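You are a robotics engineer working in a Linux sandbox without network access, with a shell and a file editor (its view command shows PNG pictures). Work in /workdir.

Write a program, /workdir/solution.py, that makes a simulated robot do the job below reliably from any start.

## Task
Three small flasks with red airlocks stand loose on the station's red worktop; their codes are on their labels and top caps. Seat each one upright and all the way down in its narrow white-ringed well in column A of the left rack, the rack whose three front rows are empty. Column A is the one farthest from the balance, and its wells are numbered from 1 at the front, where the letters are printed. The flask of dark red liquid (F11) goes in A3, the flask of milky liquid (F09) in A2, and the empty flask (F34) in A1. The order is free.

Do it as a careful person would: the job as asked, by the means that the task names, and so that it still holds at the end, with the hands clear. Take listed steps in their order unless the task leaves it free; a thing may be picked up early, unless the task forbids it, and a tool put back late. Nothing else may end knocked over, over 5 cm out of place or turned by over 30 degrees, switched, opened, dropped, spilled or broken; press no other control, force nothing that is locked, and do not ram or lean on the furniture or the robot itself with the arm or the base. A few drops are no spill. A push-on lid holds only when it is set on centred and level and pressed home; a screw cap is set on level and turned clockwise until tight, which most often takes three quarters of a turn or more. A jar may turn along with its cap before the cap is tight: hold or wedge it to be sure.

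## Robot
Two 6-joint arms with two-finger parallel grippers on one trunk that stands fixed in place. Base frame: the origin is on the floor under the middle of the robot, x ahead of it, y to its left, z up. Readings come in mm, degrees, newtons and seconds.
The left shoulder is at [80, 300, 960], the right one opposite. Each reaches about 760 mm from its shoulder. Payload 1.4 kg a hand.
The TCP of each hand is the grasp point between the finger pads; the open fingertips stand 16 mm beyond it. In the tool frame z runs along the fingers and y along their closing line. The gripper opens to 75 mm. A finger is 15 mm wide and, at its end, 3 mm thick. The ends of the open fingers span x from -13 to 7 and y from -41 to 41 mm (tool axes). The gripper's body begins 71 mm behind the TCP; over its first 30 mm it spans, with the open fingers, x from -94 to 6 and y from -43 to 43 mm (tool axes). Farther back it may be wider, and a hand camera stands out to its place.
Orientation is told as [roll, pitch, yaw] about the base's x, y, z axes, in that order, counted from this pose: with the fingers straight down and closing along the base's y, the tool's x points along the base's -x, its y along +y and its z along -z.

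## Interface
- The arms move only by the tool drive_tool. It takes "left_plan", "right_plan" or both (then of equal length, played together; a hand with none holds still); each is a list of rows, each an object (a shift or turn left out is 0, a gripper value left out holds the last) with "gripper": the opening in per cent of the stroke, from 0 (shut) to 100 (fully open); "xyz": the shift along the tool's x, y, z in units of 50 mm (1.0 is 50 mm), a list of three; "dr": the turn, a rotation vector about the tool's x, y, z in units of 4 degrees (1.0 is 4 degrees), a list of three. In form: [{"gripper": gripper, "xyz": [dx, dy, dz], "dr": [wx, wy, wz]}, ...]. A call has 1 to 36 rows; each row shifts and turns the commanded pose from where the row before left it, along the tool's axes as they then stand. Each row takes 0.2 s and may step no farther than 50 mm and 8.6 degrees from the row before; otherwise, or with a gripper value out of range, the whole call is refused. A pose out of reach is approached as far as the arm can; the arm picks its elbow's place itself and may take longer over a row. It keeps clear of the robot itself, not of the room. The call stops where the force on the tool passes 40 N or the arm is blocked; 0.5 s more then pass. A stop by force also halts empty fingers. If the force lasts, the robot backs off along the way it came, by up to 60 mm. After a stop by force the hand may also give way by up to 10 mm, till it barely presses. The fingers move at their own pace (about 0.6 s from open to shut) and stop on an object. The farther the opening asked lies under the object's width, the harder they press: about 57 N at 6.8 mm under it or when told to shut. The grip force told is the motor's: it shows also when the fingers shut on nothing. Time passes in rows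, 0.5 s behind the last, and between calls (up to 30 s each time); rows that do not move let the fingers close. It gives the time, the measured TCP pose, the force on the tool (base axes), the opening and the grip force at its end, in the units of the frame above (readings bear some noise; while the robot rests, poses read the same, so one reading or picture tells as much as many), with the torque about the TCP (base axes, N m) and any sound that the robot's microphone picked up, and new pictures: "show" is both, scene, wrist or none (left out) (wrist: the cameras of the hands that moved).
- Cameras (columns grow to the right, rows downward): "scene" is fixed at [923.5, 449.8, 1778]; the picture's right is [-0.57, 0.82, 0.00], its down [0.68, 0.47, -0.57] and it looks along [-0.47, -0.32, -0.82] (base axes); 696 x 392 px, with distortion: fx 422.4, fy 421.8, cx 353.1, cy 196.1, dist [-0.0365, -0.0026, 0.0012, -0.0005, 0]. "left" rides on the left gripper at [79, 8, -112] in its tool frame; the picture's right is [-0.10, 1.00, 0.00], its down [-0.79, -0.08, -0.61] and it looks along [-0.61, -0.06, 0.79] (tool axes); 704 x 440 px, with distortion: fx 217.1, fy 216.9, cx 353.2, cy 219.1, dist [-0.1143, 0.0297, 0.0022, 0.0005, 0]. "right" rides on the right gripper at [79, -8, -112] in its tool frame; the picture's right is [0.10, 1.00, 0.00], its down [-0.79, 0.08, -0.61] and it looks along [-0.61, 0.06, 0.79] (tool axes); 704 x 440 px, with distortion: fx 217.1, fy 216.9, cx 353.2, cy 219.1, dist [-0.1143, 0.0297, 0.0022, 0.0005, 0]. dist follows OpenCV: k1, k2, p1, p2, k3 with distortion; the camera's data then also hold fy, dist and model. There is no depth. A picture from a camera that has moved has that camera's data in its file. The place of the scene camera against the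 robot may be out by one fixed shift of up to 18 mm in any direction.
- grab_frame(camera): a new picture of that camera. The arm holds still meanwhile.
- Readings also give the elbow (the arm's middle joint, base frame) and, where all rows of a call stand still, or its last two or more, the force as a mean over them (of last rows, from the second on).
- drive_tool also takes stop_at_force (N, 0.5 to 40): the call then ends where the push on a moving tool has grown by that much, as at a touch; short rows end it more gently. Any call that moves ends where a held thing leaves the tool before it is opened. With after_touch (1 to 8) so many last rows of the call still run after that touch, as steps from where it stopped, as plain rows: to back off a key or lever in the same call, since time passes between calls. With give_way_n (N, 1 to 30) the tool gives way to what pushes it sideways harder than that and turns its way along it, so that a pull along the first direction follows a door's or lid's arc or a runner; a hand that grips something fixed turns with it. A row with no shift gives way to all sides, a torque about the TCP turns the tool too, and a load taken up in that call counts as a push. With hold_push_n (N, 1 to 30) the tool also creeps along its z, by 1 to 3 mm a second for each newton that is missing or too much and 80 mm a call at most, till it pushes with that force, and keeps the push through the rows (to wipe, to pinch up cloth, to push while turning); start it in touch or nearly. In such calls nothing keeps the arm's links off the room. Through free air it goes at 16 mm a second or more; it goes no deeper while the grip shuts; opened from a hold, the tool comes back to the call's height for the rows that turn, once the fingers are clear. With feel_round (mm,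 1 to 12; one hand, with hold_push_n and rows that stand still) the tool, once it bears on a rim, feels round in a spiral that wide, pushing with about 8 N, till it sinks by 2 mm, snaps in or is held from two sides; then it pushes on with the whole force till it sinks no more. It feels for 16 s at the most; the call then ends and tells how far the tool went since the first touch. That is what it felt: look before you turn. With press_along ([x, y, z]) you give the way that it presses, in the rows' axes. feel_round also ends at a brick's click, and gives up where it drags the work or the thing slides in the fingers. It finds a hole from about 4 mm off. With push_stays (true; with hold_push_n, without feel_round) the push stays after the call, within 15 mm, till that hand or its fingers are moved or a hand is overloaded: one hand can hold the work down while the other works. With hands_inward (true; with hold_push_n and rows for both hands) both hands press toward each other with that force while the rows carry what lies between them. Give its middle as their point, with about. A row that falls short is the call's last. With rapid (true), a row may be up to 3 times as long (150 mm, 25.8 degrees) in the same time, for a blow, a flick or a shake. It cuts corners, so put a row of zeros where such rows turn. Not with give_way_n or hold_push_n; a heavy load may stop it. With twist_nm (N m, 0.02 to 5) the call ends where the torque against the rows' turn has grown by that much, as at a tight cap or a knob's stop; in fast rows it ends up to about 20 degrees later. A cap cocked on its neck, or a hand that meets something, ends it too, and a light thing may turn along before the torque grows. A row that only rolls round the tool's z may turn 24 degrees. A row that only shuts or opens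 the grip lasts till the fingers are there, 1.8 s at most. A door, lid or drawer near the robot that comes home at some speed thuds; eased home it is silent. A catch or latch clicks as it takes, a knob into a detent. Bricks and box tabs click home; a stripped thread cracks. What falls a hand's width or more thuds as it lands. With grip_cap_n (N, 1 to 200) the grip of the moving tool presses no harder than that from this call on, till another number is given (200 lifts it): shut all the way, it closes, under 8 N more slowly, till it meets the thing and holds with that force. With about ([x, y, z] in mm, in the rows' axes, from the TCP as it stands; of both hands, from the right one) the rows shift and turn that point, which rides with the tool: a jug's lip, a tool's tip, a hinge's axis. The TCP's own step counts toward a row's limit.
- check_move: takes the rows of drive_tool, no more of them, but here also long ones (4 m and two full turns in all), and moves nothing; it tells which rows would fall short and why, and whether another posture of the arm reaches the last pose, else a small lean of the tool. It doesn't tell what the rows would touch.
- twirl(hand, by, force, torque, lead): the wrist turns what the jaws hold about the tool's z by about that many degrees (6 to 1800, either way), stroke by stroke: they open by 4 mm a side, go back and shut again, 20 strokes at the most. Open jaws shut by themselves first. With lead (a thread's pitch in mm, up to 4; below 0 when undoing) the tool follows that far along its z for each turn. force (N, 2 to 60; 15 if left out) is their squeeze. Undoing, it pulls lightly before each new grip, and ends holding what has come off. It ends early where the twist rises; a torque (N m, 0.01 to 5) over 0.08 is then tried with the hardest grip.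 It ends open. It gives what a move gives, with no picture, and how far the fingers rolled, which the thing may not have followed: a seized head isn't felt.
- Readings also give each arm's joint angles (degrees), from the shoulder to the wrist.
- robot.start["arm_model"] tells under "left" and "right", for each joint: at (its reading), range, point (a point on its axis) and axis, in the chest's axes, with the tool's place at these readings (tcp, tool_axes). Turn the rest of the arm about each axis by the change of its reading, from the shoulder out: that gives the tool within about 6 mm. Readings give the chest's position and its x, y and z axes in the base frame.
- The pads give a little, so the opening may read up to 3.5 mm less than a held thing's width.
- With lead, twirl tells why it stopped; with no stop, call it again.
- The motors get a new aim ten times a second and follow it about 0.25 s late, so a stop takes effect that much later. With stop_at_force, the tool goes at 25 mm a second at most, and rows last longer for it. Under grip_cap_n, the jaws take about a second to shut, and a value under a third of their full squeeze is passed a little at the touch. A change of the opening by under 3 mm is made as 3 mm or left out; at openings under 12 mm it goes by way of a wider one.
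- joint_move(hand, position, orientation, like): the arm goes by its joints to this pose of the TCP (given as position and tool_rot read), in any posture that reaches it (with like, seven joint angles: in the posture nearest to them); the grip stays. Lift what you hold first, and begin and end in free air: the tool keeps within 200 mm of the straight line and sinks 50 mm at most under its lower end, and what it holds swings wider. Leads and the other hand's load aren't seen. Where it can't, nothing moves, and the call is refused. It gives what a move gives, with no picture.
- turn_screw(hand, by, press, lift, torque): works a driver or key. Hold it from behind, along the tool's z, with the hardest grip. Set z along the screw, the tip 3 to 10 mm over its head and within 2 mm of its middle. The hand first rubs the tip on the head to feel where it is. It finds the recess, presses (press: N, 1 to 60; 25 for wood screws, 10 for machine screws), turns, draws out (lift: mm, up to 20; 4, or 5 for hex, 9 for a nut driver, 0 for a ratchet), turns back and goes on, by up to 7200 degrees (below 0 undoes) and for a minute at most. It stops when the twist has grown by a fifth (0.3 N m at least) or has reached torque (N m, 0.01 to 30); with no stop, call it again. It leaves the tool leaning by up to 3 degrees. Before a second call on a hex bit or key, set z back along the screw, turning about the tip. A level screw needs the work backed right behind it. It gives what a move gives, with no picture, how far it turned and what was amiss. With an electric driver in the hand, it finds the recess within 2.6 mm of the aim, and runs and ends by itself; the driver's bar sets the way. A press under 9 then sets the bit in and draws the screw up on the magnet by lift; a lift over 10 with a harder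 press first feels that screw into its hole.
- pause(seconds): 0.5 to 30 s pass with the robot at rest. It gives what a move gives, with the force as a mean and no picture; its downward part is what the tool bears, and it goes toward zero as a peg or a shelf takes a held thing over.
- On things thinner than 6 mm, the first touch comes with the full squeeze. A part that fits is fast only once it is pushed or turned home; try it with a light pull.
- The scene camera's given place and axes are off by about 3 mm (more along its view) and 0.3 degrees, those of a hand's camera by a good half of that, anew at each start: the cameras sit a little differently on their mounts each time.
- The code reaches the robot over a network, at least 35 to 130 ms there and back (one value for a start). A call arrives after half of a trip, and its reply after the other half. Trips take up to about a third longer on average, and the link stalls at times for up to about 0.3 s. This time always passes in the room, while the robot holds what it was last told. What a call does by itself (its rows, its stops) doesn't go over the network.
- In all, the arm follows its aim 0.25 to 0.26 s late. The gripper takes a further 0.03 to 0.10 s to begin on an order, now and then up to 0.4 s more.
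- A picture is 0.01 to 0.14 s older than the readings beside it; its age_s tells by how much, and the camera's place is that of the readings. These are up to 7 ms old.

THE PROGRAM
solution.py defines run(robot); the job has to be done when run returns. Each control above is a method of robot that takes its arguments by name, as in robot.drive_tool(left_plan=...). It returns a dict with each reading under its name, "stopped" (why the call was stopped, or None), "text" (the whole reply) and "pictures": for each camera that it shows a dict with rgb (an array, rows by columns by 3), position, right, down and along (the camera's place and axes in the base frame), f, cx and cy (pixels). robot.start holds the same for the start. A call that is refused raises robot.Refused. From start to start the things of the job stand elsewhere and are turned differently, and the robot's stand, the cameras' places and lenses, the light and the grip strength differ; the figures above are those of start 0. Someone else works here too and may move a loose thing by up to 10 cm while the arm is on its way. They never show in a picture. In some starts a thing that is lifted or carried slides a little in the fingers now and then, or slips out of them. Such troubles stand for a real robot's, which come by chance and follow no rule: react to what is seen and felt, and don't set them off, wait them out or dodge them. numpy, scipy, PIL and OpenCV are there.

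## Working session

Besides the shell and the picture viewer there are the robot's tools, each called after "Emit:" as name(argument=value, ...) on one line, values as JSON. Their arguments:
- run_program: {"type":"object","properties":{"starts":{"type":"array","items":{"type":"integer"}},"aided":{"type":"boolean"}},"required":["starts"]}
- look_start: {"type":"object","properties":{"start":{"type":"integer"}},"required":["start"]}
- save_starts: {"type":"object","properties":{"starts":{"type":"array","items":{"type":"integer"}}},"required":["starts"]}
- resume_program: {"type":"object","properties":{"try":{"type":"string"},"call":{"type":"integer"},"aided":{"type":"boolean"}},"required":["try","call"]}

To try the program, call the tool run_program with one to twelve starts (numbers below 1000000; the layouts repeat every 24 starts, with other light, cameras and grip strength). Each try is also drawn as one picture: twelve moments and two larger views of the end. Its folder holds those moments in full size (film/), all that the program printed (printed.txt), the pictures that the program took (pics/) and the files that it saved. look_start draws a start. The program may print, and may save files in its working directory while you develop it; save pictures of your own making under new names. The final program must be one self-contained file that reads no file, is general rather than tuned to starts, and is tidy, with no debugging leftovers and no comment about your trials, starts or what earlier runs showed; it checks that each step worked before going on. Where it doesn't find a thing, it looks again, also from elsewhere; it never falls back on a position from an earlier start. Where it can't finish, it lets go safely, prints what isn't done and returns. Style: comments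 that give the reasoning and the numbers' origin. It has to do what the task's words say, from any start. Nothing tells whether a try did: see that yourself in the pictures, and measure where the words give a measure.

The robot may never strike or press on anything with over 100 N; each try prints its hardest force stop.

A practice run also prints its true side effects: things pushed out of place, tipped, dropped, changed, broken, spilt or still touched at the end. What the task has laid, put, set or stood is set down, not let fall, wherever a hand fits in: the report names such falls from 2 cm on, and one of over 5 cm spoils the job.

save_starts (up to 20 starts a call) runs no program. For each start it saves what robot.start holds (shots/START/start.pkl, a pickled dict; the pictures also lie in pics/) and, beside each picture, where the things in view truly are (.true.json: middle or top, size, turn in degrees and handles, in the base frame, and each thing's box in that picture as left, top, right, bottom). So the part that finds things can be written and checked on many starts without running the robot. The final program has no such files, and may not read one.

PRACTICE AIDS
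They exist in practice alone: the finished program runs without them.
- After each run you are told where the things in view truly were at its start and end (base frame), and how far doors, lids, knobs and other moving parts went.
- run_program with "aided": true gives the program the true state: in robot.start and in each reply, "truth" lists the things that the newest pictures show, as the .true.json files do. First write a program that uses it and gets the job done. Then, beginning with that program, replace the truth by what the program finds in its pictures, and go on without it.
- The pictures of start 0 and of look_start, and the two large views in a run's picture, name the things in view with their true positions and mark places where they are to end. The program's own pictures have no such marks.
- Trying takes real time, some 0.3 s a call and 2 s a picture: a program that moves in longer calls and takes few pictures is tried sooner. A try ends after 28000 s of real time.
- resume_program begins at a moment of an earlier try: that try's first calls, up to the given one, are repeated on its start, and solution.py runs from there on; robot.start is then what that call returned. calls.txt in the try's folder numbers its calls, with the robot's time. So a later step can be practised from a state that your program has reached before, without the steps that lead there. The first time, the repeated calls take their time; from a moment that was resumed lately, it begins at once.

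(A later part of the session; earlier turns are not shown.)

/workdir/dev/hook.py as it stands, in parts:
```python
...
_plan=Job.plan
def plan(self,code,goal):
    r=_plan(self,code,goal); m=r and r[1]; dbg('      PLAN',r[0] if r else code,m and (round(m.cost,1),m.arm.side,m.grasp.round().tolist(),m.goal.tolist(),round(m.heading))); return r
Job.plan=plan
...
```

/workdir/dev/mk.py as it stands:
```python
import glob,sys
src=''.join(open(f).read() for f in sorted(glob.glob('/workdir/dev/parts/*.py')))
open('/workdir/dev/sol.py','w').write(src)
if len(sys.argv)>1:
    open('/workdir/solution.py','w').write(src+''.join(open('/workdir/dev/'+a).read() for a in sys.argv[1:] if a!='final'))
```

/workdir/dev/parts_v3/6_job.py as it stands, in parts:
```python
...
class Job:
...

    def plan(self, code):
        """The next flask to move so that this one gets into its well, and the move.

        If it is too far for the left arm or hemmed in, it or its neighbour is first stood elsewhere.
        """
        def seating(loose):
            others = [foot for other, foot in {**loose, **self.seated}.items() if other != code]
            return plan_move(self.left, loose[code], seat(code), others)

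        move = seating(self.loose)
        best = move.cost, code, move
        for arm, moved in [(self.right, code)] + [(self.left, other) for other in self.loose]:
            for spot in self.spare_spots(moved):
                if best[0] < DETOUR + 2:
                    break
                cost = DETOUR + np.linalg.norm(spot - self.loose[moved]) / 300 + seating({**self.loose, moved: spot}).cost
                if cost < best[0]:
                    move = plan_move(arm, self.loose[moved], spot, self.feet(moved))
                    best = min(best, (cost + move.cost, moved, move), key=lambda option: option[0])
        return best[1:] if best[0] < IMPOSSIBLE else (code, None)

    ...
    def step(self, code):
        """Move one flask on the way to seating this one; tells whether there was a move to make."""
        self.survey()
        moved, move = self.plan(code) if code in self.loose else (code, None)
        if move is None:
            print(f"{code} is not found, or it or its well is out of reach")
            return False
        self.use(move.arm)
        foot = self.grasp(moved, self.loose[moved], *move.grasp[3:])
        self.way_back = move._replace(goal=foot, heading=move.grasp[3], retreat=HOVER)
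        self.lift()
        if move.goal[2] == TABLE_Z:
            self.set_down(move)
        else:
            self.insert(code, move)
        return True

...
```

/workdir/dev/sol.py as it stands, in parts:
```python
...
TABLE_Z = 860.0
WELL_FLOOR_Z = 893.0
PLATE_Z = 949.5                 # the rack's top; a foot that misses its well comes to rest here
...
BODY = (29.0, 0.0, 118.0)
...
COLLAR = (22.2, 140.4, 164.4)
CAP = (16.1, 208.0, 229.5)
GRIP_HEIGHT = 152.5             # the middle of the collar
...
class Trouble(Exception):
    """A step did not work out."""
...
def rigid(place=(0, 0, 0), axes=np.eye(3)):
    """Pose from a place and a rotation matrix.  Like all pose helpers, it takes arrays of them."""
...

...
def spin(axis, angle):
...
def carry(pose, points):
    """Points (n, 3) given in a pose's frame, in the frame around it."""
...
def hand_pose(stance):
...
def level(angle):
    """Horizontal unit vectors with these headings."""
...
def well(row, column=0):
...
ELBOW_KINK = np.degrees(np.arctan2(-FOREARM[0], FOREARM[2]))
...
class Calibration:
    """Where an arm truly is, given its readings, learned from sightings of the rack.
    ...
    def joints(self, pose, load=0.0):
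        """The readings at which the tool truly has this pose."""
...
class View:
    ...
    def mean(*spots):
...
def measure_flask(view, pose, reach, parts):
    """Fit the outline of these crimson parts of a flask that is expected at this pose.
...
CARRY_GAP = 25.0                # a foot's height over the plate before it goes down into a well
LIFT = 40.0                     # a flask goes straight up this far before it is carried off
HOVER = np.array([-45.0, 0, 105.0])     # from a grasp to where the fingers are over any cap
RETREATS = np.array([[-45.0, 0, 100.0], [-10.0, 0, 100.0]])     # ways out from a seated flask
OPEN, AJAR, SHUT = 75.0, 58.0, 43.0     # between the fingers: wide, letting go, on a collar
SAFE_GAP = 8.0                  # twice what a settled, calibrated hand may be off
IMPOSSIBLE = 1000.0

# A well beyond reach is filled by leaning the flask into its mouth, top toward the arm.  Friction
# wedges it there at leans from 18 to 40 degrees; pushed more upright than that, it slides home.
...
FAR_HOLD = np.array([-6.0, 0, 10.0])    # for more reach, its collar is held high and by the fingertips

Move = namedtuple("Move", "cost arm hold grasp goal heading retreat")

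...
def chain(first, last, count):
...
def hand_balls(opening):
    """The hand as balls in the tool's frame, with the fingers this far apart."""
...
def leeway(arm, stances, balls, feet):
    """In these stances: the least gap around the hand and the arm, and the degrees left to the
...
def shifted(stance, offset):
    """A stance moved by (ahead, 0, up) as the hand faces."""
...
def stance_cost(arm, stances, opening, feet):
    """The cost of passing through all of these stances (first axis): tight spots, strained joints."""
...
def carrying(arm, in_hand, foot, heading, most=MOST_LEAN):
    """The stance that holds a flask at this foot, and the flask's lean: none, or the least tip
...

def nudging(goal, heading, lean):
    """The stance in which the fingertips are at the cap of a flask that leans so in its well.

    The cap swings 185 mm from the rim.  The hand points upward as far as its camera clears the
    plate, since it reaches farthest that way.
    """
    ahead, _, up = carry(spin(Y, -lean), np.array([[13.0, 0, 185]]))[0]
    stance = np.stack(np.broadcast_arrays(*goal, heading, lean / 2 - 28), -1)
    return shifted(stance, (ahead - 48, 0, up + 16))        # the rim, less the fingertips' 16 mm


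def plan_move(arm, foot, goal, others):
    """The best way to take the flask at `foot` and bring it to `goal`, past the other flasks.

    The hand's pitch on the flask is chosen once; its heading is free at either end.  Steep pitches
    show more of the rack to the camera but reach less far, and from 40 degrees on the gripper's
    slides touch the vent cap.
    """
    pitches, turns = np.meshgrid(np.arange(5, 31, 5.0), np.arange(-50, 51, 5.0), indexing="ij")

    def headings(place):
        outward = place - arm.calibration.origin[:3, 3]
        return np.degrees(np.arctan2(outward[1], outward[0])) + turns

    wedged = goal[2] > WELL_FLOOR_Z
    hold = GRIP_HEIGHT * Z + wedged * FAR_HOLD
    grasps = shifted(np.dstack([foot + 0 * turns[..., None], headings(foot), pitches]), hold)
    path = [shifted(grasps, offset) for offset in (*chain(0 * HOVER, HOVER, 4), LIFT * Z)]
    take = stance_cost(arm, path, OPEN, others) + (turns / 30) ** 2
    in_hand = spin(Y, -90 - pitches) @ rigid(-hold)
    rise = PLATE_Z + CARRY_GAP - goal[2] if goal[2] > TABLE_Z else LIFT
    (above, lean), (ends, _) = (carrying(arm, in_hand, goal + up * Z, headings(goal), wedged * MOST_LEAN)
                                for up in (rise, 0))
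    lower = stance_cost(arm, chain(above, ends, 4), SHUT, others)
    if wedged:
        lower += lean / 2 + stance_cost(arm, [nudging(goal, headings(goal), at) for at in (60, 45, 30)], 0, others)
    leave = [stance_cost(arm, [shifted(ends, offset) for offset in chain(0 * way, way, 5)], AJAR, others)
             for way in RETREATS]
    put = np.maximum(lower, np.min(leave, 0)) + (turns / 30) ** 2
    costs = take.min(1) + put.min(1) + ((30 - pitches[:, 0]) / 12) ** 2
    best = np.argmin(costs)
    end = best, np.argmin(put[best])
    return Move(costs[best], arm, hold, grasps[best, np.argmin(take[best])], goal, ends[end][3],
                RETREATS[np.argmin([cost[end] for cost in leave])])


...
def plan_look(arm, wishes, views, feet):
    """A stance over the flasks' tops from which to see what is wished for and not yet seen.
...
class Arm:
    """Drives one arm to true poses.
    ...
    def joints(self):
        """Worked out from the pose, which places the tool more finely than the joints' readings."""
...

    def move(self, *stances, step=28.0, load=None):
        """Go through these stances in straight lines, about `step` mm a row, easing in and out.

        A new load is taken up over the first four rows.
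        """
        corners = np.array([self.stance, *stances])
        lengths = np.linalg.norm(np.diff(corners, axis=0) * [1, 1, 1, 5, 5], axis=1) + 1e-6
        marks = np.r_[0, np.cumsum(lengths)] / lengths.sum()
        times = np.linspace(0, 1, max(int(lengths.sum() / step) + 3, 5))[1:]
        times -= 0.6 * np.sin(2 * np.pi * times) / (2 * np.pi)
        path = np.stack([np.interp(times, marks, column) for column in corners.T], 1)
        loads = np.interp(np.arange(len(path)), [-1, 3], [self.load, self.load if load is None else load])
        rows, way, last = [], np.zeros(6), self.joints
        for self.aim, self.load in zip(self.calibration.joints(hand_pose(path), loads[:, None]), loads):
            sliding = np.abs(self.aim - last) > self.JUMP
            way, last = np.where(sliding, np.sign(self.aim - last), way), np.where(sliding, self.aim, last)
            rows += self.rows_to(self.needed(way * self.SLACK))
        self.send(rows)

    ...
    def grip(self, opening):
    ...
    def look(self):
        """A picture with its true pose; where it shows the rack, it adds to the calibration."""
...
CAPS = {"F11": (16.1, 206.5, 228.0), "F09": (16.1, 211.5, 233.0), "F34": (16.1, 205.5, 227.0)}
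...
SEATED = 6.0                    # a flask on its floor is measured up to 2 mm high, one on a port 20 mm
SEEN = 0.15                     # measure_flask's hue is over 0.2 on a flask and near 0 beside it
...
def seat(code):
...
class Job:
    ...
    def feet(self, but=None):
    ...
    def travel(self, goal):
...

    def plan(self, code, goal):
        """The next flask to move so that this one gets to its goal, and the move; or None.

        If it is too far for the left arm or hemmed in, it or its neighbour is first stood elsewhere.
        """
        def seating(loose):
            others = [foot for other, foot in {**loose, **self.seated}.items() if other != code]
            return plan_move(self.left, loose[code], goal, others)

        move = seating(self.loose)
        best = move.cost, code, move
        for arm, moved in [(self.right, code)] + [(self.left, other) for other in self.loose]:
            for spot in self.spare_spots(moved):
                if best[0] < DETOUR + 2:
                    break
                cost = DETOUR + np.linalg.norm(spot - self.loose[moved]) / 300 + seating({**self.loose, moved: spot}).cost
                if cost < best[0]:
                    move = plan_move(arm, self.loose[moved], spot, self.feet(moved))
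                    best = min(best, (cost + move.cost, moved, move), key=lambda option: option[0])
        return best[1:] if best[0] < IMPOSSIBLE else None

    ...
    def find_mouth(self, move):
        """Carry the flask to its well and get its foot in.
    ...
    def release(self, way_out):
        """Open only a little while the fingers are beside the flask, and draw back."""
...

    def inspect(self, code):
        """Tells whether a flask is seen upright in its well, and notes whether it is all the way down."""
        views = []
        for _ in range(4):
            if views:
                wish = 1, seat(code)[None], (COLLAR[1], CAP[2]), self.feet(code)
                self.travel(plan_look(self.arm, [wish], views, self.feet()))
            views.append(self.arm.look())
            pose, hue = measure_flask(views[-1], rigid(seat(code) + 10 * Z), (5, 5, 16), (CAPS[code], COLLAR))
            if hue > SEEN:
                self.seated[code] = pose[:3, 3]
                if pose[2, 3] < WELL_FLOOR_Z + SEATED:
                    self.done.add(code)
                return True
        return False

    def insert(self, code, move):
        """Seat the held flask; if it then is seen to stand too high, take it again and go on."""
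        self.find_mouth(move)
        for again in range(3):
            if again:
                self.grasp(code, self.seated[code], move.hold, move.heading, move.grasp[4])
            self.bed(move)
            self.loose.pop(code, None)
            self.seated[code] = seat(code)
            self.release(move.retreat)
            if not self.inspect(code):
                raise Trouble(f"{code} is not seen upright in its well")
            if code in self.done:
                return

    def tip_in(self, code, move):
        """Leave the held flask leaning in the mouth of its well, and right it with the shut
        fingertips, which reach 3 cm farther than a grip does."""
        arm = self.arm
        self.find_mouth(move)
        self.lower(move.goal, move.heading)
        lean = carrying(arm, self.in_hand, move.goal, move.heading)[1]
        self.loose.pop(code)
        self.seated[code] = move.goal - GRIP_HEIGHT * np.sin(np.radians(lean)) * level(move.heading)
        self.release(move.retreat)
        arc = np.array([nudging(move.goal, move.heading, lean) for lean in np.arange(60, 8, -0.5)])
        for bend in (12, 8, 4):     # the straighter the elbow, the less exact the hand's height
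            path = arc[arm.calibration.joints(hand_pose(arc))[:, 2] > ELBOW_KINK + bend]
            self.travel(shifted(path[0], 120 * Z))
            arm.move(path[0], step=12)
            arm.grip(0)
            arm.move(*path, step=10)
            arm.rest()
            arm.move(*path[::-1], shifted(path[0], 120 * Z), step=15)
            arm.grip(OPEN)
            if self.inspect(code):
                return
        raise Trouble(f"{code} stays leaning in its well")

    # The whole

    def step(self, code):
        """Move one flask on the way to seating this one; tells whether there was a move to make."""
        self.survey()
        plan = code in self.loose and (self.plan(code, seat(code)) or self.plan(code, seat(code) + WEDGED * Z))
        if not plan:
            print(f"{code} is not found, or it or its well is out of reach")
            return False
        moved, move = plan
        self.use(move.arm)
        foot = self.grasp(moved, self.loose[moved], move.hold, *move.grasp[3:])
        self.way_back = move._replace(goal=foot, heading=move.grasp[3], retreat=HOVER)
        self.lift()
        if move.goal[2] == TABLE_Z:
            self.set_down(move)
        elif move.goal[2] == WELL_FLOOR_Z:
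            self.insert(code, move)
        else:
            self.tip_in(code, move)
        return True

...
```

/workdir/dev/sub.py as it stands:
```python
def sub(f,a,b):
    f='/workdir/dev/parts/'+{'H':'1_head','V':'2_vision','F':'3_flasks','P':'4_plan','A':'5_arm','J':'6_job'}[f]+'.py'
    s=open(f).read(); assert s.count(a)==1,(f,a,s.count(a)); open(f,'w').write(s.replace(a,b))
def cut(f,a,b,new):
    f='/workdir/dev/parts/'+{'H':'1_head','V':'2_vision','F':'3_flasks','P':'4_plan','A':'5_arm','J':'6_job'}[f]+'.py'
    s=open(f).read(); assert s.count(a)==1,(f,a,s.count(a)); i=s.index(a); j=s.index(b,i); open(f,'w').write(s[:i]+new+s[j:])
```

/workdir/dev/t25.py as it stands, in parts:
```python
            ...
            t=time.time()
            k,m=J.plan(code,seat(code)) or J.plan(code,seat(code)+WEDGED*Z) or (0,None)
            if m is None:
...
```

```bash
cd /workdir/dev; cat > t26.py <<'E'
from t10 import *
import pickle
class B(A):
    post=Arm.post
for run,idx in (('031_start23',-1),('026_start23',30),('033_start23',77)):
    L=pickle.load(open(f'../runs/{run}/log.pkl','rb')); e=L[idx]; l=23
    a=B('left',l); a.calibration=Calibration(e['origin']); a.calibration.values=e['values']
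    for hold in (0*FAR_HOLD,FAR_HOLD):
      for row in (1,0):
        print(run,hold,row,[ [int(carrying(a,spin(Y,-90.-p)@rigid(-(GRIP_HEIGHT*Z+hold)),well(row)+z*Z,-4.)[1]) for z in (974.5,949,927,893)] for p in (5,10,15,20,25,30)])
E
python t26.py; python t25.py
```

```text
031_start23 [-0.  0.  0.] 1 [[12, 9, 7, 5], [14, 12, 10, 7], [17, 14, 12, 10], [19, 17, 15, 13], [22, 20, 18, 15], [25, 23, 21, 18]]
031_start23 [-0.  0.  0.] 0 [[0, 0, 0, 0], [0, 0, 0, 0], [0, 0, 0, 0], [4, 1, 0, 0], [7, 5, 3, 0], [11, 8, 6, 3]]
031_start23 [-6.  0. 10.] 1 [[11, 8, 6, 4], [13, 11, 9, 6], [16, 13, 11, 9], [18, 16, 14, 12], [21, 19, 17, 14], [24, 22, 20, 17]]
031_start23 [-6.  0. 10.] 0 [[0, 0, 0, 0], [0, 0, 0, 0], [0, 0, 0, 0], [4, 1, 0, 0], [7, 5, 2, 0], [10, 8, 6, 3]]
026_start23 [-0.  0.  0.] 1 [[11, 8, 6, 4], [13, 11, 9, 6], [16, 14, 12, 9], [19, 16, 15, 12], [21, 19, 17, 15], [24, 22, 20, 18]]
026_start23 [-0.  0.  0.] 0 [[0, 0, 0, 0], [0, 0, 0, 0], [0, 0, 0, 0], [3, 1, 0, 0], [7, 4, 2, 0], [10, 8, 6, 3]]
026_start23 [-6.  0. 10.] 1 [[10, 7, 6, 3], [12, 10, 8, 6], [15, 13, 11, 8], [18, 15, 14, 11], [21, 18, 16, 14], [23, 21, 19, 17]]
026_start23 [-6.  0. 10.] 0 [[0, 0, 0, 0], [0, 0, 0, 0], [0, 0, 0, 0], [3, 1, 0, 0], [7, 4, 2, 0], [10, 8, 6, 3]]
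033_start23 [-0.  0.  0.] 1 [[11, 8, 6, 4], [13, 11, 9, 6], [16, 14, 12, 9], [19, 16, 14, 12], [21, 19, 17, 15], [24, 22, 20, 18]]
033_start23 [-0.  0.  0.] 0 [[0, 0, 0, 0], [0, 0, 0, 0], [0, 0, 0, 0], [3, 1, 0, 0], [7, 4, 2, 0], [10, 8, 6, 3]]
033_start23 [-6.  0. 10.] 1 [[10, 7, 6, 3], [12, 10, 8, 6], [15, 13, 11, 8], [18, 15, 14, 11], [20, 18, 16, 14], [23, 21, 19, 17]]
033_start23 [-6.  0. 10.] 0 [[0, 0, 0, 0], [0, 0, 0, 0], [0, 0, 0, 0], [3, 1, 0, 0], [7, 4, 2, 0], [10, 8, 5, 2]]
left F34 0.1 [-236.    48.  1012.5   -1.3   30. ] [-230. -190.  860.] -25.79215444858565 0.0 [-230.  -190.  1012.5  -25.8   30. ] 11.047277927398682
left F11 26.7 [-202.5 -341.  1022.5  -42.    30. ] [178.   0. 927.] -3.9791239026608736 38.0 [  85.8    6.4 1075.6   -4.    -8. ] 8.758385181427002
[array([ -75.9,    5.3, 1128.6]), array([ -74.4,    5.2, 1129.1]), array([ -72.8,    5.1, 1129.5])] (array([50.9, 48.7, 39.4, 32.3, 29.4, 32. , 35.4, 37.6, 38.8, 38.9, 37.7]), array([ 55.4,  52.5,  48.8,  44.6,  39.6,  33.7,  26.7,  17.8,   5.3, -18.3, -18.3])) (np.float64(10.188348895881063), np.float64(1.296982200140718))
left F09 11.6 [-306.   -70.4 1022.5   -5.4    5. ] [ 89.   0. 927.] 0.5401557567098213 7.0 [  66.7   -0.2 1091.3    0.5   -2. ] 9.90143871307373
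[array([ -47.8,   -0.5, 1134.3]), array([ -47.8,   -0.5, 1134.3]), array([ -47.8,   -0.5, 1134.3])] (array([ 91. ,  98.7, 105.7, 109. ,  95. ,  80.9,  67.1,  54.4,  44.3,  39. ,  37.7]), array([45.1, 45.7, 44.2, 42.7, 41.1, 39.6, 38.1, 36.7, 35.4, 34.4, 33.7])) (np.float64(37.67859091688956), np.float64(4.39989189185723))
left F34 2.8 [-230.  -190.  1012.5  -30.8   10. ] [  0.   0. 893.] -5.072332325712436 0.0 [  -0.     0.  1045.5   -5.1   10. ] 0.04837965965270996
left F34 0.1 [-236.    48.  1012.5   -1.2   30. ] [-230. -190.  860.] -25.754950934857757 0.0 [-230.  -190.  1012.5  -25.8   30. ] 10.274100303649902
left F11 25.2 [-202.5 -341.  1022.5  -42.    30. ] [178.   0. 927.] -3.9512030694224323 37.0 [  87.8    6.2 1076.7   -4.    -7. ] 7.637493848800659
[array([ -71.3,    4.9, 1129.9]), array([ -69.7,    4.8, 1130.3]), array([ -69.7,    4.8, 1130.3])] (array([50.7, 48.7, 39.4, 32.3, 29.4, 32. , 35.4, 37.6, 38.8, 38.9, 37.7]), array([ 55.1,  53.3,  49.8,  45.6,  40.8,  35.2,  28.4,  20.1,   9. , -18.7, -18.7])) (np.float64(13.162752667274617), np.float64(1.0639132842603587))
left F09 11.0 [-306.   -70.4 1022.5   -5.3    5. ] [ 89.   0. 927.] -4.42862279017345 6.0 [  69.1    1.5 1091.2   -4.4   -1. ] 8.776569128036499
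[array([ -47.7,    3.7, 1134.3]), array([ -47.7,    3.7, 1134.3]), array([ -47.7,    3.7, 1134.3])] (array([ 91. ,  98.7, 105.7, 108.3,  94.3,  80.3,  66.5,  54. ,  44.1,  39. ,  37.7]), array([43.7, 45.3, 43.8, 42.2, 40.7, 39.1, 37.5, 36.1, 34.7, 33.6, 32.7])) (np.float64(39.59681062584127), np.float64(4.499964633662458))
left F34 2.5 [-230.  -190.  1012.5  -30.8   15. ] [  0.   0. 893.] -5.036932916060887 0.0 [   0.     0.  1045.5   -5.    15. ] 0.04495739936828613
```

```bash
cd /workdir/dev; python t15.py 0 1 2 3 4 5 6 7 8 9 10 11 12 13 14 15 16 17 18 19 20 21 22 > /tmp/before.txt; python - <<'E'
from sub import *
cut('P','# A well beyond reach','Move = namedtuple','''# To a well beyond reach a flask is brought leaning, its top toward the arm.  Leaning slightly, it
# still goes down to the floor and stands up there.  Leaning much, it wedges in the well's mouth
# (64 mm for its 58) and slides home only when it is pushed up to 25 degrees.
SLIGHT_LEAN, MOST_LEAN = 14.0, 44.0     # over the plate; the arm needs less as it goes down
WEDGED = 34.0                   # the way that a wedged flask has left to the floor
RIM = np.array([-BODY[0], 0, 30.0])     # the point of its wall that lies on the well's rim
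FAR_HOLD = np.array([-6.0, 0, 10.0])    # for more reach, its collar is held high, by the fingertips
FORK = 20.0                     # an opening that keeps a pushed cap between the fingertips

''')
cut('P','def nudging','def plan_move','''def nudging(goal, heading, lean):
    """The stance in which the fingertips are at the cap of a flask that leans so in its well.

    From the rim, the cap's near side is 185 mm up the flask and 13 mm toward its axis.  The hand
    points upward as far as its camera clears the plate, since it reaches farthest that way.
    """
    ahead, _, up = carry(spin(Y, -lean), np.array([[13.0, 0, 185]]))[0]
    stance = np.stack(np.broadcast_arrays(*goal, heading, lean / 2 - 28), -1)
    return shifted(stance, (ahead - 48, 0, up + 16))    # to the rim, less the fingertips' length


''')
cut('P','    (above, lean), (ends, _)','    leave =','''    most = MOST_LEAN if wedged else SLIGHT_LEAN * (goal[2] > TABLE_Z)
    above, lean = carrying(arm, in_hand, goal + rise * Z, headings(goal), most)
    ends, _ = carrying(arm, in_hand, goal, headings(goal), most)
    lower = stance_cost(arm, chain(above, ends, 4), SHUT, others) + lean / 2
    if wedged:
        push = [nudging(goal, headings(goal), angle) for angle in (60, 45, 30)]
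        lower += stance_cost(arm, push, FORK, others)
''')
sub('A','''    def move(self, *stances, step=28.0, load=None):
        """Go through these stances in straight lines, about `step` mm a row, easing in and out.

        A new load is taken up over the first four rows.
        """''','''    def move(self, *stances, step=28.0, load=None, ease=0.6):
        """Go through these stances in straight lines, about `step` mm a row.

        The ends are slower by the share `ease`.  A new load is taken up over the first four rows.
        """''')
sub('A','times -= 0.6 *','times -= ease *')
cut('J','    def inspect','    def insert','''    def inspect(self, code):
        """Tells whether a flask is seen upright in its well, and notes if it is all the way down.

        From above, one that leans toward the camera seems to stand lower than the floor.
        """
        views = []
        for _ in range(4):
            if views:
                wish = 1, seat(code)[None], (COLLAR[1], CAP[2]), self.feet(code)
                self.travel(plan_look(self.arm, [wish], views, self.feet()))
            views.append(self.arm.look())
            pose, hue = measure_flask(views[-1], rigid(seat(code) + 5 * Z), (5, 5, 21), (CAPS[code], COLLAR))
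            if hue > SEEN and pose[2, 3] > WELL_FLOOR_Z - SEATED:
                self.seated[code] = pose[:3, 3]
                if pose[2, 3] < WELL_FLOOR_Z + SEATED:
                    self.done.add(code)
                return True
        return False

''')
cut('J','    def tip_in','    # The whole','''    def tip_in(self, code, move):
        """Leave the held flask wedged in the mouth of its well, and push its cap on with the
        fingertips, which reach 3 cm farther so than in a grip."""
        arm = self.arm
        self.find_mouth(move)
        self.lower(move.goal, move.heading)
        self.loose.pop(code)
        self.seated[code] = move.goal - 130 * level(move.heading)   # for planning: under its cap
        self.release(move.retreat)
        arc = np.array([nudging(move.goal, move.heading, lean) for lean in np.arange(60, 8, -0.5)])
        for bend in (18, 13):       # with the elbow straighter than that, the hand droops
            path = arc[arm.calibration.joints(hand_pose(arc))[:, 2] > ELBOW_KINK + bend]
            self.travel(shifted(path[0], 120 * Z))
            arm.move(path[0], step=12)
            arm.grip(FORK)
            with contextlib.suppress(Trouble):      # the droop may be taken for a block
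                arm.move(*path, ease=0)             # the flask needs some swing to land upright
            arm.move(shifted(path[0], 120 * Z), step=15)
            arm.grip(OPEN)
            if self.inspect(code):
                return
        raise Trouble(f"{code} stays leaning in its well")

''')
E
python mk.py hook.py; python t15.py 0 1 2 3 4 5 6 7 8 9 10 11 12 13 14 15 16 17 18 19 20 21 22 > /tmp/after.txt; diff <(sed 's/ t[0-9]*$//' /tmp/before.txt) <(sed 's/ t[0-9]*$//' /tmp/after.txt); python t25.py | cut -c1-150
```

```text
left F34 0.1 [-236.    48.  1012.5   -1.3   30. ] [-230. -190.  860.] -25.79215444858565 0.0 [-230.  -190.  1012.5  -25.8   30. ] 11.234561681747437
left F11 26.7 [-202.5 -341.  1022.5  -42.    30. ] [178.   0. 927.] -3.9791239026608736 38.0 [  85.8    6.4 1075.6   -4.    -8. ] 8.669209957122803
[array([ -75.9,    5.3, 1128.6]), array([ -74.4,    5.2, 1129.1]), array([ -72.8,    5.1, 1129.5])] (array([50.9, 48.7, 39.4, 32.3, 29.4, 32. , 35.4, 
left F09 11.6 [-306.   -70.4 1022.5   -5.4    5. ] [ 89.   0. 927.] 0.5401557567098213 7.0 [  66.7   -0.2 1091.3    0.5   -2. ] 10.190314769744873
[array([ -47.8,   -0.5, 1134.3]), array([ -47.8,   -0.5, 1134.3]), array([ -47.8,   -0.5, 1134.3])] (array([ 91. ,  98.7, 105.7, 109. ,  95. ,  80.9, 
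left F34 2.8 [-230.  -190.  1012.5  -30.8   10. ] [  0.   0. 893.] -5.072332325712436 0.0 [  -0.     0.  1045.5   -5.1   10. ] 0.06689953804016113
left F34 0.1 [-236.    48.  1012.5   -1.2   30. ] [-230. -190.  860.] -25.754950934857757 0.0 [-230.  -190.  1012.5  -25.8   30. ] 11.056815147399902
left F11 25.2 [-202.5 -341.  1022.5  -42.    30. ] [178.   0. 927.] -3.9512030694224323 37.0 [  87.8    6.2 1076.7   -4.    -7. ] 8.73616909980774
[array([ -71.3,    4.9, 1129.9]), array([ -69.7,    4.8, 1130.3]), array([ -69.7,    4.8, 1130.3])] (array([50.7, 48.7, 39.4, 32.3, 29.4, 32. , 35.4, 
left F09 11.0 [-306.   -70.4 1022.5   -5.3    5. ] [ 89.   0. 927.] -4.42862279017345 6.0 [  69.1    1.5 1091.2   -4.4   -1. ] 10.051066875457764
[array([ -47.7,    3.7, 1134.3]), array([ -47.7,    3.7, 1134.3]), array([ -47.7,    3.7, 1134.3])] (array([ 91. ,  98.7, 105.7, 108.3,  94.3,  80.3, 
left F34 2.5 [-230.  -190.  1012.5  -30.8   15. ] [  0.   0. 893.] -5.036932916060887 0.0 [   0.     0.  1045.5   -5.    15. ] 0.062474966049194336
```

```bash
cd /workdir/dev; cat > t27.py <<'E'
from t10 import *
import pickle
class B(A):
    post=Arm.post
for run,idx in (('031_start23',-1),('033_start23',77)):
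    L=pickle.load(open(f'../runs/{run}/log.pkl','rb')); e=L[idx]; l=23
    a=B('left',l); a.calibration=Calibration(e['origin']); a.calibration.values=e['values']
    for p in (5,10):
        ih=spin(Y,-90.-p)@rigid(-(GRIP_HEIGHT*Z)); ab,en=[carrying(a,ih,well(1)+z*Z,-4.)[0] for z in (974.5,893)]
        print(ab,en,leeway(a,chain(ab,en,4),hand_balls(SHUT),[seat('F11')]))
        for way in RETREATS: print(leeway(a,np.array([shifted(en,o) for o in chain(0*way,way,5)]),hand_balls(AJAR),[seat('F11')]))
E
python t27.py
```

```text
[  63.     1.8 1130.4   -4.    -7. ] [  78.2    0.8 1047.6   -4.     0. ] (array([66.9, 43.8, 20.8, -1.9]), array([4.7, 5.6, 5.3, 3.8]))
(array([-1.9, 23.1, 48.1, 73.1, 98.8]), array([ 3.8,  7.6,  9.7, 10.2,  9.5]))
(array([-1.9, 23.1, 48.1, 73.1, 82.9]), array([  3.8,  -2.6, -18.3, -18.3, -18.3]))
[  58.6    2.1 1130.4   -4.    -4. ] [  73.9    1.1 1048.1   -4.     3. ] (array([72.7, 50. , 27.4,  5. ]), array([2.8, 3.7, 3.4, 1.7]))
(array([  5. ,  30. ,  55. ,  80.6, 107. ]), array([1.7, 5.1, 6.6, 6.6, 5. ]))
(array([ 5. , 30. , 55. , 80. , 86.9]), array([  1.7,  -7.1, -18.3, -18.3, -18.3]))
[  65.2    1.7 1130.3   -4.    -6. ] [  80.4    0.6 1047.2   -4.     1. ] (array([68.7, 45.6, 22.6, -0.2]), array([3.9, 4.7, 4.3, 2.7]))
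(array([ -0.2,  24.8,  49.8,  74.8, 100.5]), array([2.7, 6.3, 8.2, 8.7, 7.8]))
(array([-0.2, 24.8, 49.8, 74.7, 80.7]), array([  2.7,  -3.7, -19.8, -19.8, -19.8]))
[  60.8    2.  1130.4   -4.    -3. ] [  76.1    0.9 1047.9   -4.     4. ] (array([74.7, 52. , 29.4,  6.9]), array([1.6, 2.4, 1.9, 0.1]))
(array([  6.9,  31.9,  56.9,  82.4, 108.7]), array([0.1, 3.4, 4.8, 4.6, 2.8]))
(array([ 6.9, 31.9, 56.9, 78.9, 84.7]), array([  0.1,  -8.9, -19.8, -19.8, -19.8]))
```

```bash
cd /workdir/dev; python - <<'E'
from sub import *
cut('P','    wedged = goal[2] > WELL_FLOOR_Z','    leave =','''    def in_hand(pitch, hold):
        return spin(Y, -90.0 - pitch) @ rigid(-hold)

    hold, most, wedged = GRIP_HEIGHT * Z, 0, False
    over = goal + LIFT * Z
    if goal[2] > TABLE_Z:
        over[2] = PLATE_Z + CARRY_GAP
        least = carrying(arm, in_hand(PITCHES[0], hold), over, headings(goal).mean())[1]
        if least:
            hold, most, wedged = hold + FAR_HOLD, MOST_LEAN, least > SLIGHT_LEAN
            goal = goal + wedged * WEDGED * Z
    grasps = shifted(np.dstack([foot + 0 * turns[..., None], headings(foot), pitches]), hold)
    path = [shifted(grasps, offset) for offset in (*chain(0 * HOVER, HOVER, 4), LIFT * Z)]
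    take = stance_cost(arm, path, OPEN, others) + (turns / 30) ** 2
    above, lean = carrying(arm, in_hand(pitches, hold), over, headings(goal), most)
    ends, _ = carrying(arm, in_hand(pitches, hold), goal, headings(goal), most)
    lower = stance_cost(arm, chain(above, ends, 4), SHUT, others) + lean / 2
    if wedged:
        push = [nudging(goal, headings(goal), angle) for angle in (60, 45, 30)]
        lower += stance_cost(arm, push, FORK, others)
''')
sub('P','np.meshgrid(np.arange(5, 31, 5.0), np.arange(-50, 51, 5.0), indexing="ij")','np.meshgrid(PITCHES, np.arange(-50, 51, 5.0), indexing="ij")')
sub('P','((30 - pitches[:, 0]) / 12)','((PITCHES[-1] - PITCHES) / 12)')
sub('P','''    The hand's pitch on the flask is chosen once; its heading is free at either end.  Steep pitches
    show more of the rack to the camera but reach less far, and from 40 degrees on the gripper's
    slides touch the vent cap.
''','''    The hand's pitch on the flask is chosen once; its heading is free at either end.  Steep pitches
    show more of the rack to the camera but reach less far.
''')
sub('P','''IMPOSSIBLE = 1000.0
''','''PITCHES = np.arange(5, 31, 5.0)         # from 40 degrees on, the gripper's slides touch the vent cap
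IMPOSSIBLE = 1000.0
''')
sub('J','def plan(self, code, goal):','def plan(self, code):')
sub('J','so that this one gets to its goal','so that this one gets to its well')
sub('J','plan_move(self.left, loose[code], goal, others)','plan_move(self.left, loose[code], seat(code), others)')
sub('J','(self.plan(code, seat(code)) or self.plan(code, seat(code) + WEDGED * Z))','self.plan(code)')
E
sed -i 's/def plan(self,code,goal):/def plan(self,code):/; s/_plan(self,code,goal)/_plan(self,code)/' hook.py
sed -i 's/J.plan(code,seat(code)) or J.plan(code,seat(code)+WEDGED\*Z)/J.plan(code)/' t15.py t25.py
python mk.py hook.py; python t15.py 0 1 2 3 4 5 6 7 8 9 10 11 12 13 14 15 16 17 18 19 20 21 22 > /tmp/after.txt; diff <(sed 's/ t[0-9]*$//' /tmp/before.txt) <(sed 's/ t[0-9]*$//' /tmp/after.txt); python t25.py | cut -c1-150
```

```text
left F34 0.1 [-236.    48.  1012.5   -1.3   30. ] [-230. -190.  860.] -25.79215444858565 0.0 [-230.  -190.  1012.5  -25.8   30. ] 7.547394037246704
left F11 26.7 [-202.5 -341.  1022.5  -42.    30. ] [178.   0. 927.] -3.9791239026608736 38.0 [  85.8    6.4 1075.6   -4.    -8. ] 5.955615043640137
[array([ -75.9,    5.3, 1128.6]), array([ -74.4,    5.2, 1129.1]), array([ -72.8,    5.1, 1129.5])] (array([50.9, 48.7, 39.4, 32.3, 29.4, 32. , 35.4, 
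left F09 11.4 [-305.6  -68.9 1022.5  -20.4   15. ] [ 89.   0. 893.] -4.459844243290178 9.0 [  62.1    2.1 1057.5   -4.5    6. ] 6.085803985595703
left F34 2.8 [-230.  -190.  1012.5  -30.8   10. ] [  0.   0. 893.] -5.072332325712436 0.0 [  -0.     0.  1045.5   -5.1   10. ] 0.04836535453796387
left F34 0.1 [-236.    48.  1012.5   -1.2   30. ] [-230. -190.  860.] -25.754950934857757 0.0 [-230.  -190.  1012.5  -25.8   30. ] 7.761549949645996
left F11 25.2 [-202.5 -341.  1022.5  -42.    30. ] [178.   0. 927.] -3.9512030694224323 37.0 [  87.8    6.2 1076.7   -4.    -7. ] 5.9188642501831055
[array([ -71.3,    4.9, 1129.9]), array([ -69.7,    4.8, 1130.3]), array([ -69.7,    4.8, 1130.3])] (array([50.7, 48.7, 39.4, 32.3, 29.4, 32. , 35.4, 
left F09 11.6 [-305.6  -68.9 1022.5  -20.3   15. ] [ 89.   0. 893.] 0.57137720982655 9.0 [  62.    -0.3 1057.5    0.6    6. ] 6.041177272796631
left F34 2.5 [-230.  -190.  1012.5  -30.8   15. ] [  0.   0. 893.] -5.036932916060887 0.0 [   0.     0.  1045.5   -5.    15. ] 0.04550480842590332
```

```bash
cd /workdir/dev; python - <<'E'
from sub import *
sub('P','SHUT, others) + lean / 2','SHUT, others) + 2 * lean')
E
python mk.py hook.py; python t25.py | cut -c1-150 | grep -v array
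```

```text
left F34 0.1 [-236.    48.  1012.5   -1.3   30. ] [-230. -190.  860.] -25.79215444858565 0.0 [-230.  -190.  1012.5  -25.8   30. ] 8.156486749649048
left F11 89.7 [-202.5 -341.  1022.5  -42.    30. ] [178.   0. 927.] -3.9791239026608736 38.0 [  85.8    6.4 1075.6   -4.    -8. ] 6.077634811401367
left F09 32.2 [-306.   -70.4 1022.5   -5.4    5. ] [ 89.   0. 893.] -4.459844243290178 4.0 [  73.7    1.2 1056.8   -4.5    1. ] 5.952627658843994
left F34 2.8 [-230.  -190.  1012.5  -30.8   10. ] [  0.   0. 893.] -5.072332325712436 0.0 [  -0.     0.  1045.5   -5.1   10. ] 0.04860496520996094
left F34 0.1 [-236.    48.  1012.5   -1.2   30. ] [-230. -190.  860.] -25.754950934857757 0.0 [-230.  -190.  1012.5  -25.8   30. ] 7.825363636016846
left F11 86.7 [-202.5 -341.  1022.5  -42.    30. ] [178.   0. 927.] -3.9512030694224323 37.0 [  87.8    6.2 1076.7   -4.    -7. ] 5.985355377197266
left F09 29.9 [-306.   -70.4 1022.5   -5.3    5. ] [ 89.   0. 893.] -4.42862279017345 3.0 [  76.1    1.  1056.5   -4.4    2. ] 5.902180910110474
left F34 2.5 [-230.  -190.  1012.5  -30.8   15. ] [  0.   0. 893.] -5.036932916060887 0.0 [   0.     0.  1045.5   -5.    15. ] 0.04296398162841797
```

Emit:
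run_program(starts=[23], aided=true)

```text
start 23: the program ran to its end; ended at 373 s after 218 calls; force stops 0; side effects: none; picture: runs/042_start23/film.png
truly, at the start (base frame, mm): small fermentation flask middle [493.0, -96.0, 939.0], turned -173.0 degrees; small fermentation flask middle [396.0, 157.0, 939.0], turned 23.0 degrees; small fermentation flask middle [461.0, 296.0, 939.0], turned 152.0 degrees; left rack well A1 top [692.0, 238.0, 893.0], turned -90.0 degrees; airlock middle [456.0, 286.0, 1041.0], turned 152.0 degrees; vent cap middle [456.0, 286.0, 1076.0], turned 152.0 degrees; airlock middle [494.0, -107.0, 1041.0], turned -173.0 degrees; airlock middle [392.0, 167.0, 1044.0], turned 23.0 degrees; vent cap middle [494.0, -107.0, 1077.0], turned -173.0 degrees; left coolant valve middle [670.0, 382.0, 890.0], turned to 0.0 degrees (shut 0.0, open 90.0); vent cap middle [392.0, 167.0, 1082.0], turned 23.0 degrees; balance test key middle [683.0, -491.0, 928.0], slid to -0.0 (shut 0.0, open 2.0); balance log key middle [680.0, -520.0, 916.0], slid to -0.0 (shut 0.0, open 2.0); left rack cable middle [760.0, 352.0, 907.0]; balance middle [795.0, -410.0, 920.0], turned -90.0 degrees
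truly, at the end (base frame, mm): small fermentation flask middle [863.0, 246.0, 972.0], turned -136.0 degrees; small fermentation flask middle [396.0, 157.0, 939.0], turned 23.0 degrees; small fermentation flask middle [701.0, 245.0, 972.0], turned 138.0 degrees; vent cap middle [392.0, 167.0, 1082.0], turned 23.0 degrees; airlock middle [392.0, 167.0, 1044.0], turned 23.0 degrees; vent cap middle [693.0, 237.0, 1109.0], turned 138.0 degrees; airlock middle [693.0, 237.0, 1074.0], turned 138.0 degrees
truly, parts that move: left coolant valve turns from 0 (shut) to 90 (open) degrees: 0 at the start, 0 to 0 on the way, 0 at the end; balance test key slides from 0 (shut) to 2 (open) mm: -0 at the start, -0 to -0 on the way, -0 at the end; balance log key slides from 0 (shut) to 2 (open) mm: -0 at the start, -0 to -0 on the way, -0 at the end; balance tare key slides from 0 (shut) to 2 (open) mm: -0 at the start, -0 to -0 on the way, -0 at the end; balance power key slides from 0 (shut) to 2 (open) mm: -0 at the start, -0 to -0 on the way, -0 at the end
NEW place call 52 [-221. -192.  860.] tilt 0 hand [-341. -134. 1170.]
F09 is not where it was
F09 is not where it was
F09 is not where it was
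F09 is not where it was
F09 is not where it was
F09 is not where it was
F09 is not where it was
F11 is seated in A3
NOT DONE: F09 in A2
F34 is seated in A1
```

```bash
cd /workdir; grep -n -A12 "PLAN F09" runs/042_start23/dbg.txt | head -30 | cut -c1-200; ls runs/042_start23/pics | sed -n 20,34p
```

```text
209:      PLAN F09 (np.float64(30.1), 'left', [-306.0, -70.0, 1022.0, -16.0, 5.0], [89.0, 0.0, 893.0], -4)
210-      plan_route [[-349.0, -58.0, 1128.0, -16.0, 5.0]]
211-101 l t171 step/grasp/travel n10 at [-350.3  -57.5 1130.5] h-16 p4.4 miss [-1.4  0.4  3. ] lag 1 e [ 0.3 -0.5  0.  -0.1  0.4 -0.1] trim [ 0.2 -0.3  0.2 -0.4  0.2  0.1] w74.9
212-102 l t172 step/grasp/travel n1 at [-350.4  -58.  1129.6] h-16 p4.5 miss [-1.3 -0.1  2.1] lag 2 e [ 0.1 -0.5  0.1 -0.1  0.3 -0.1] trim [ 0.2 -0.3  0.2 -0.4  0.2  0.1] w74.9
213-103 l t173 step/grasp n1 at [-350.4  -58.  1129.6] h-16 p4.5 miss [-1.3 -0.1  2.1] lag 2 e [ 0.1 -0.5  0.1 -0.1  0.3 -0.1] trim [ 0.1 -0.1  0.2 -0.3  0.1  0.1] w74.9
214-      TRUE [-300.5  -70.8  859.5] [-220.7 -192.4  859.5]
215-      rack None
216-      spot_flasks [([-324.0, -96.0, 860.0], [0.0])]
217-104 l t175 recover n6 at [-371.3  -51.6 1180.9] h-16 p4.7 miss [-0.6  0.4  0.9] lag 4 e [ 0.1 -0.2  0.1 -0.2  0.2  0.2] trim [ 0.1 -0.1  0.2 -0.3  0.1  0.1] w74.9
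218-105 l t176 recover n2 at [-371.3  -51.6 1181. ] h-16 p4.7 miss [-0.6  0.4  1. ] lag 4 e [ 0.1 -0.2  0.1 -0.1  0.2  0.2] trim [ 0.1 -0.1  0.2 -0.3  0.1  0.1] w74.9
219-      plan_look [-341.0, -64.0, 1163.0, 2.0, 40.0]
220-      plan_route [[-341.0, -64.0, 1163.0, 2.0, 40.0]]
221-106 l t178 step/survey/travel n9 at [-340.4  -61.8 1162. ] h2 p40.3 miss [ 1.   1.7 -0.9] lag 1 e [ 0.   0.1  0.1 -0.1 -0.6  0.1] trim [ 0.1 -0.1  0.2 -0.3  0.1  0.1] w74.9
--
241:      PLAN F09 (np.float64(29.8), 'left', [-306.0, -71.0, 1022.0, -11.0, 5.0], [89.0, 0.0, 893.0], -4)
242-      plan_route [[-350.0, -63.0, 1128.0, -11.0, 5.0]]
243-114 l t195 step/grasp/travel n11 at [-351.8  -61.6 1131.3] h-11 p4.4 miss [-1.8  0.6  3.8] lag 4 e [ 0.  -0.6 -0.1  0.1  0.   0.1] trim [ 0.1 -0.1  0.3 -0.4  0.2  0.1] w74.9
244-115 l t196 step/grasp/travel n1 at [-350.1  -63.  1128.4] h-11 p4.9 miss [ 0.1 -0.4  0.9] lag 2 e [-0.1  0.  -0.1 -0.1 -0.1  0.3] trim [ 0.1 -0.1  0.3 -0.4  0.2  0.1] w74.9
245-116 l t197 step/grasp/travel n1 at [-349.6  -62.7 1127.8] h-11 p5.0 miss [ 0.5 -0.   0.3] lag 1 e [ 0.   0.1 -0.1 -0.1  0.   0.3] trim [ 0.1 -0.1  0.3 -0.4  0.2  0.1] w74.9
246-117 l t198 step/grasp n1 at [-349.6  -62.7 1127.8] h-11 p5.0 miss [ 0.5 -0.   0.3] lag 1 e [ 0.   0.1 -0.1 -0.1  0.   0.3] trim [ 0.1 -0.1  0.3 -0.3  0.2  0. ] w74.9
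247-      TRUE [-300.5  -70.8  859.5] [-220.7 -192.4  859.5]
248-      rack None
249-      spot_flasks [([-324.0, -96.0, 860.0], [0.0])]
250-118 l t200 recover n6 at [-374.1  -58.5 1180.4] h-11 p4.6 miss [-1.8 -0.5  0.3] lag 4 e [-0.2 -0.6  0.4 -0.3  0.1  0. ] trim [ 0.1 -0.1  0.3 -0.3  0.2  0. ] w74.9
251-119 l t200 recover n2 at [-374.1  -58.5 1180.5] h-11 p4.6 miss [-1.8 -0.5  0.4] lag 4 e [-0.2 -0.6  0.4 -0.2  0.1  0. ] trim [ 0.1 -0.1  0.3 -0.3  0.2  0. ] w74.9
252-      plan_look [-371.0, -133.0, 1159.0, 6.0, 32.0]
253-      plan_route [[-371.0, -133.0, 1159.0, 6.0, 32.0]]
--
283:      PLAN F09 (np.float64(29.8), 'left', [-302.0, -70.0, 1022.0, -15.0, 5.0], [89.0, 0.0, 893.0], -4)
284-      plan_route [[-345.0, -58.0, 1128.0, -15.0, 5.0]]
037_left.png
040_left.json
040_left.png
044_left.json
044_left.png
049_left.json
049_left.png
054_left.json
054_left.png
058_left.json
058_left.png
066_left.json
066_left.png
070_left.json
070_left.png
```

```bash
cd /workdir; ls runs/042_start23/pics | grep png | tr '\n' ' '; python - <<'E'
import cv2,glob,numpy as np
fs=sorted(glob.glob('/workdir/runs/042_start23/pics/1[01]*_left.png'))[:4]; print(fs)
cv2.imwrite('/workdir/dev/a.png',np.vstack([np.hstack([cv2.imread(f) for f in fs[:2]]),np.hstack([cv2.imread(f) for f in fs[2:4]])]))
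E
```

```text
000_left.png 000_right.png 000_scene.png 010_left.png 014_left.png 017_left.png 023_left.png 028_left.png 031_left.png 037_left.png 040_left.png 044_left.png 049_left.png 054_left.png 058_left.png 066_left.png 070_left.png 075_left.png 078_left.png 083_left.png 088_left.png 094_left.png 099_left.png 116_left.png 119_left.png 124_left.png 128_left.png 134_left.png 139_left.png 144_left.png 150_left.png 154_left.png 157_left.png 161_left.png 166_left.png 170_left.png 173_left.png 180_left.png 183_left.png 187_left.png 193_left.png 196_left.png 200_left.png 205_left.png 208_left.png 212_left.png 218_left.png 221_left.png 225_left.png 229_left.png 232_left.png 236_left.png 241_left.png 245_left.png 251_left.png ['/workdir/runs/042_start23/pics/116_left.png', '/workdir/runs/042_start23/pics/119_left.png']Traceback (most recent call last):
  File "<stdin>", line 3, in <module>
    return _nx.concatenate(arrs, 1, dtype=dtype, casting=casting)
           ~~~~~~~~~~~~~~~^^^^^^^^^^^^^^^^^^^^^^^^^^^^^^^^^^^^^^^
ValueError: need at least one array to concatenate
```

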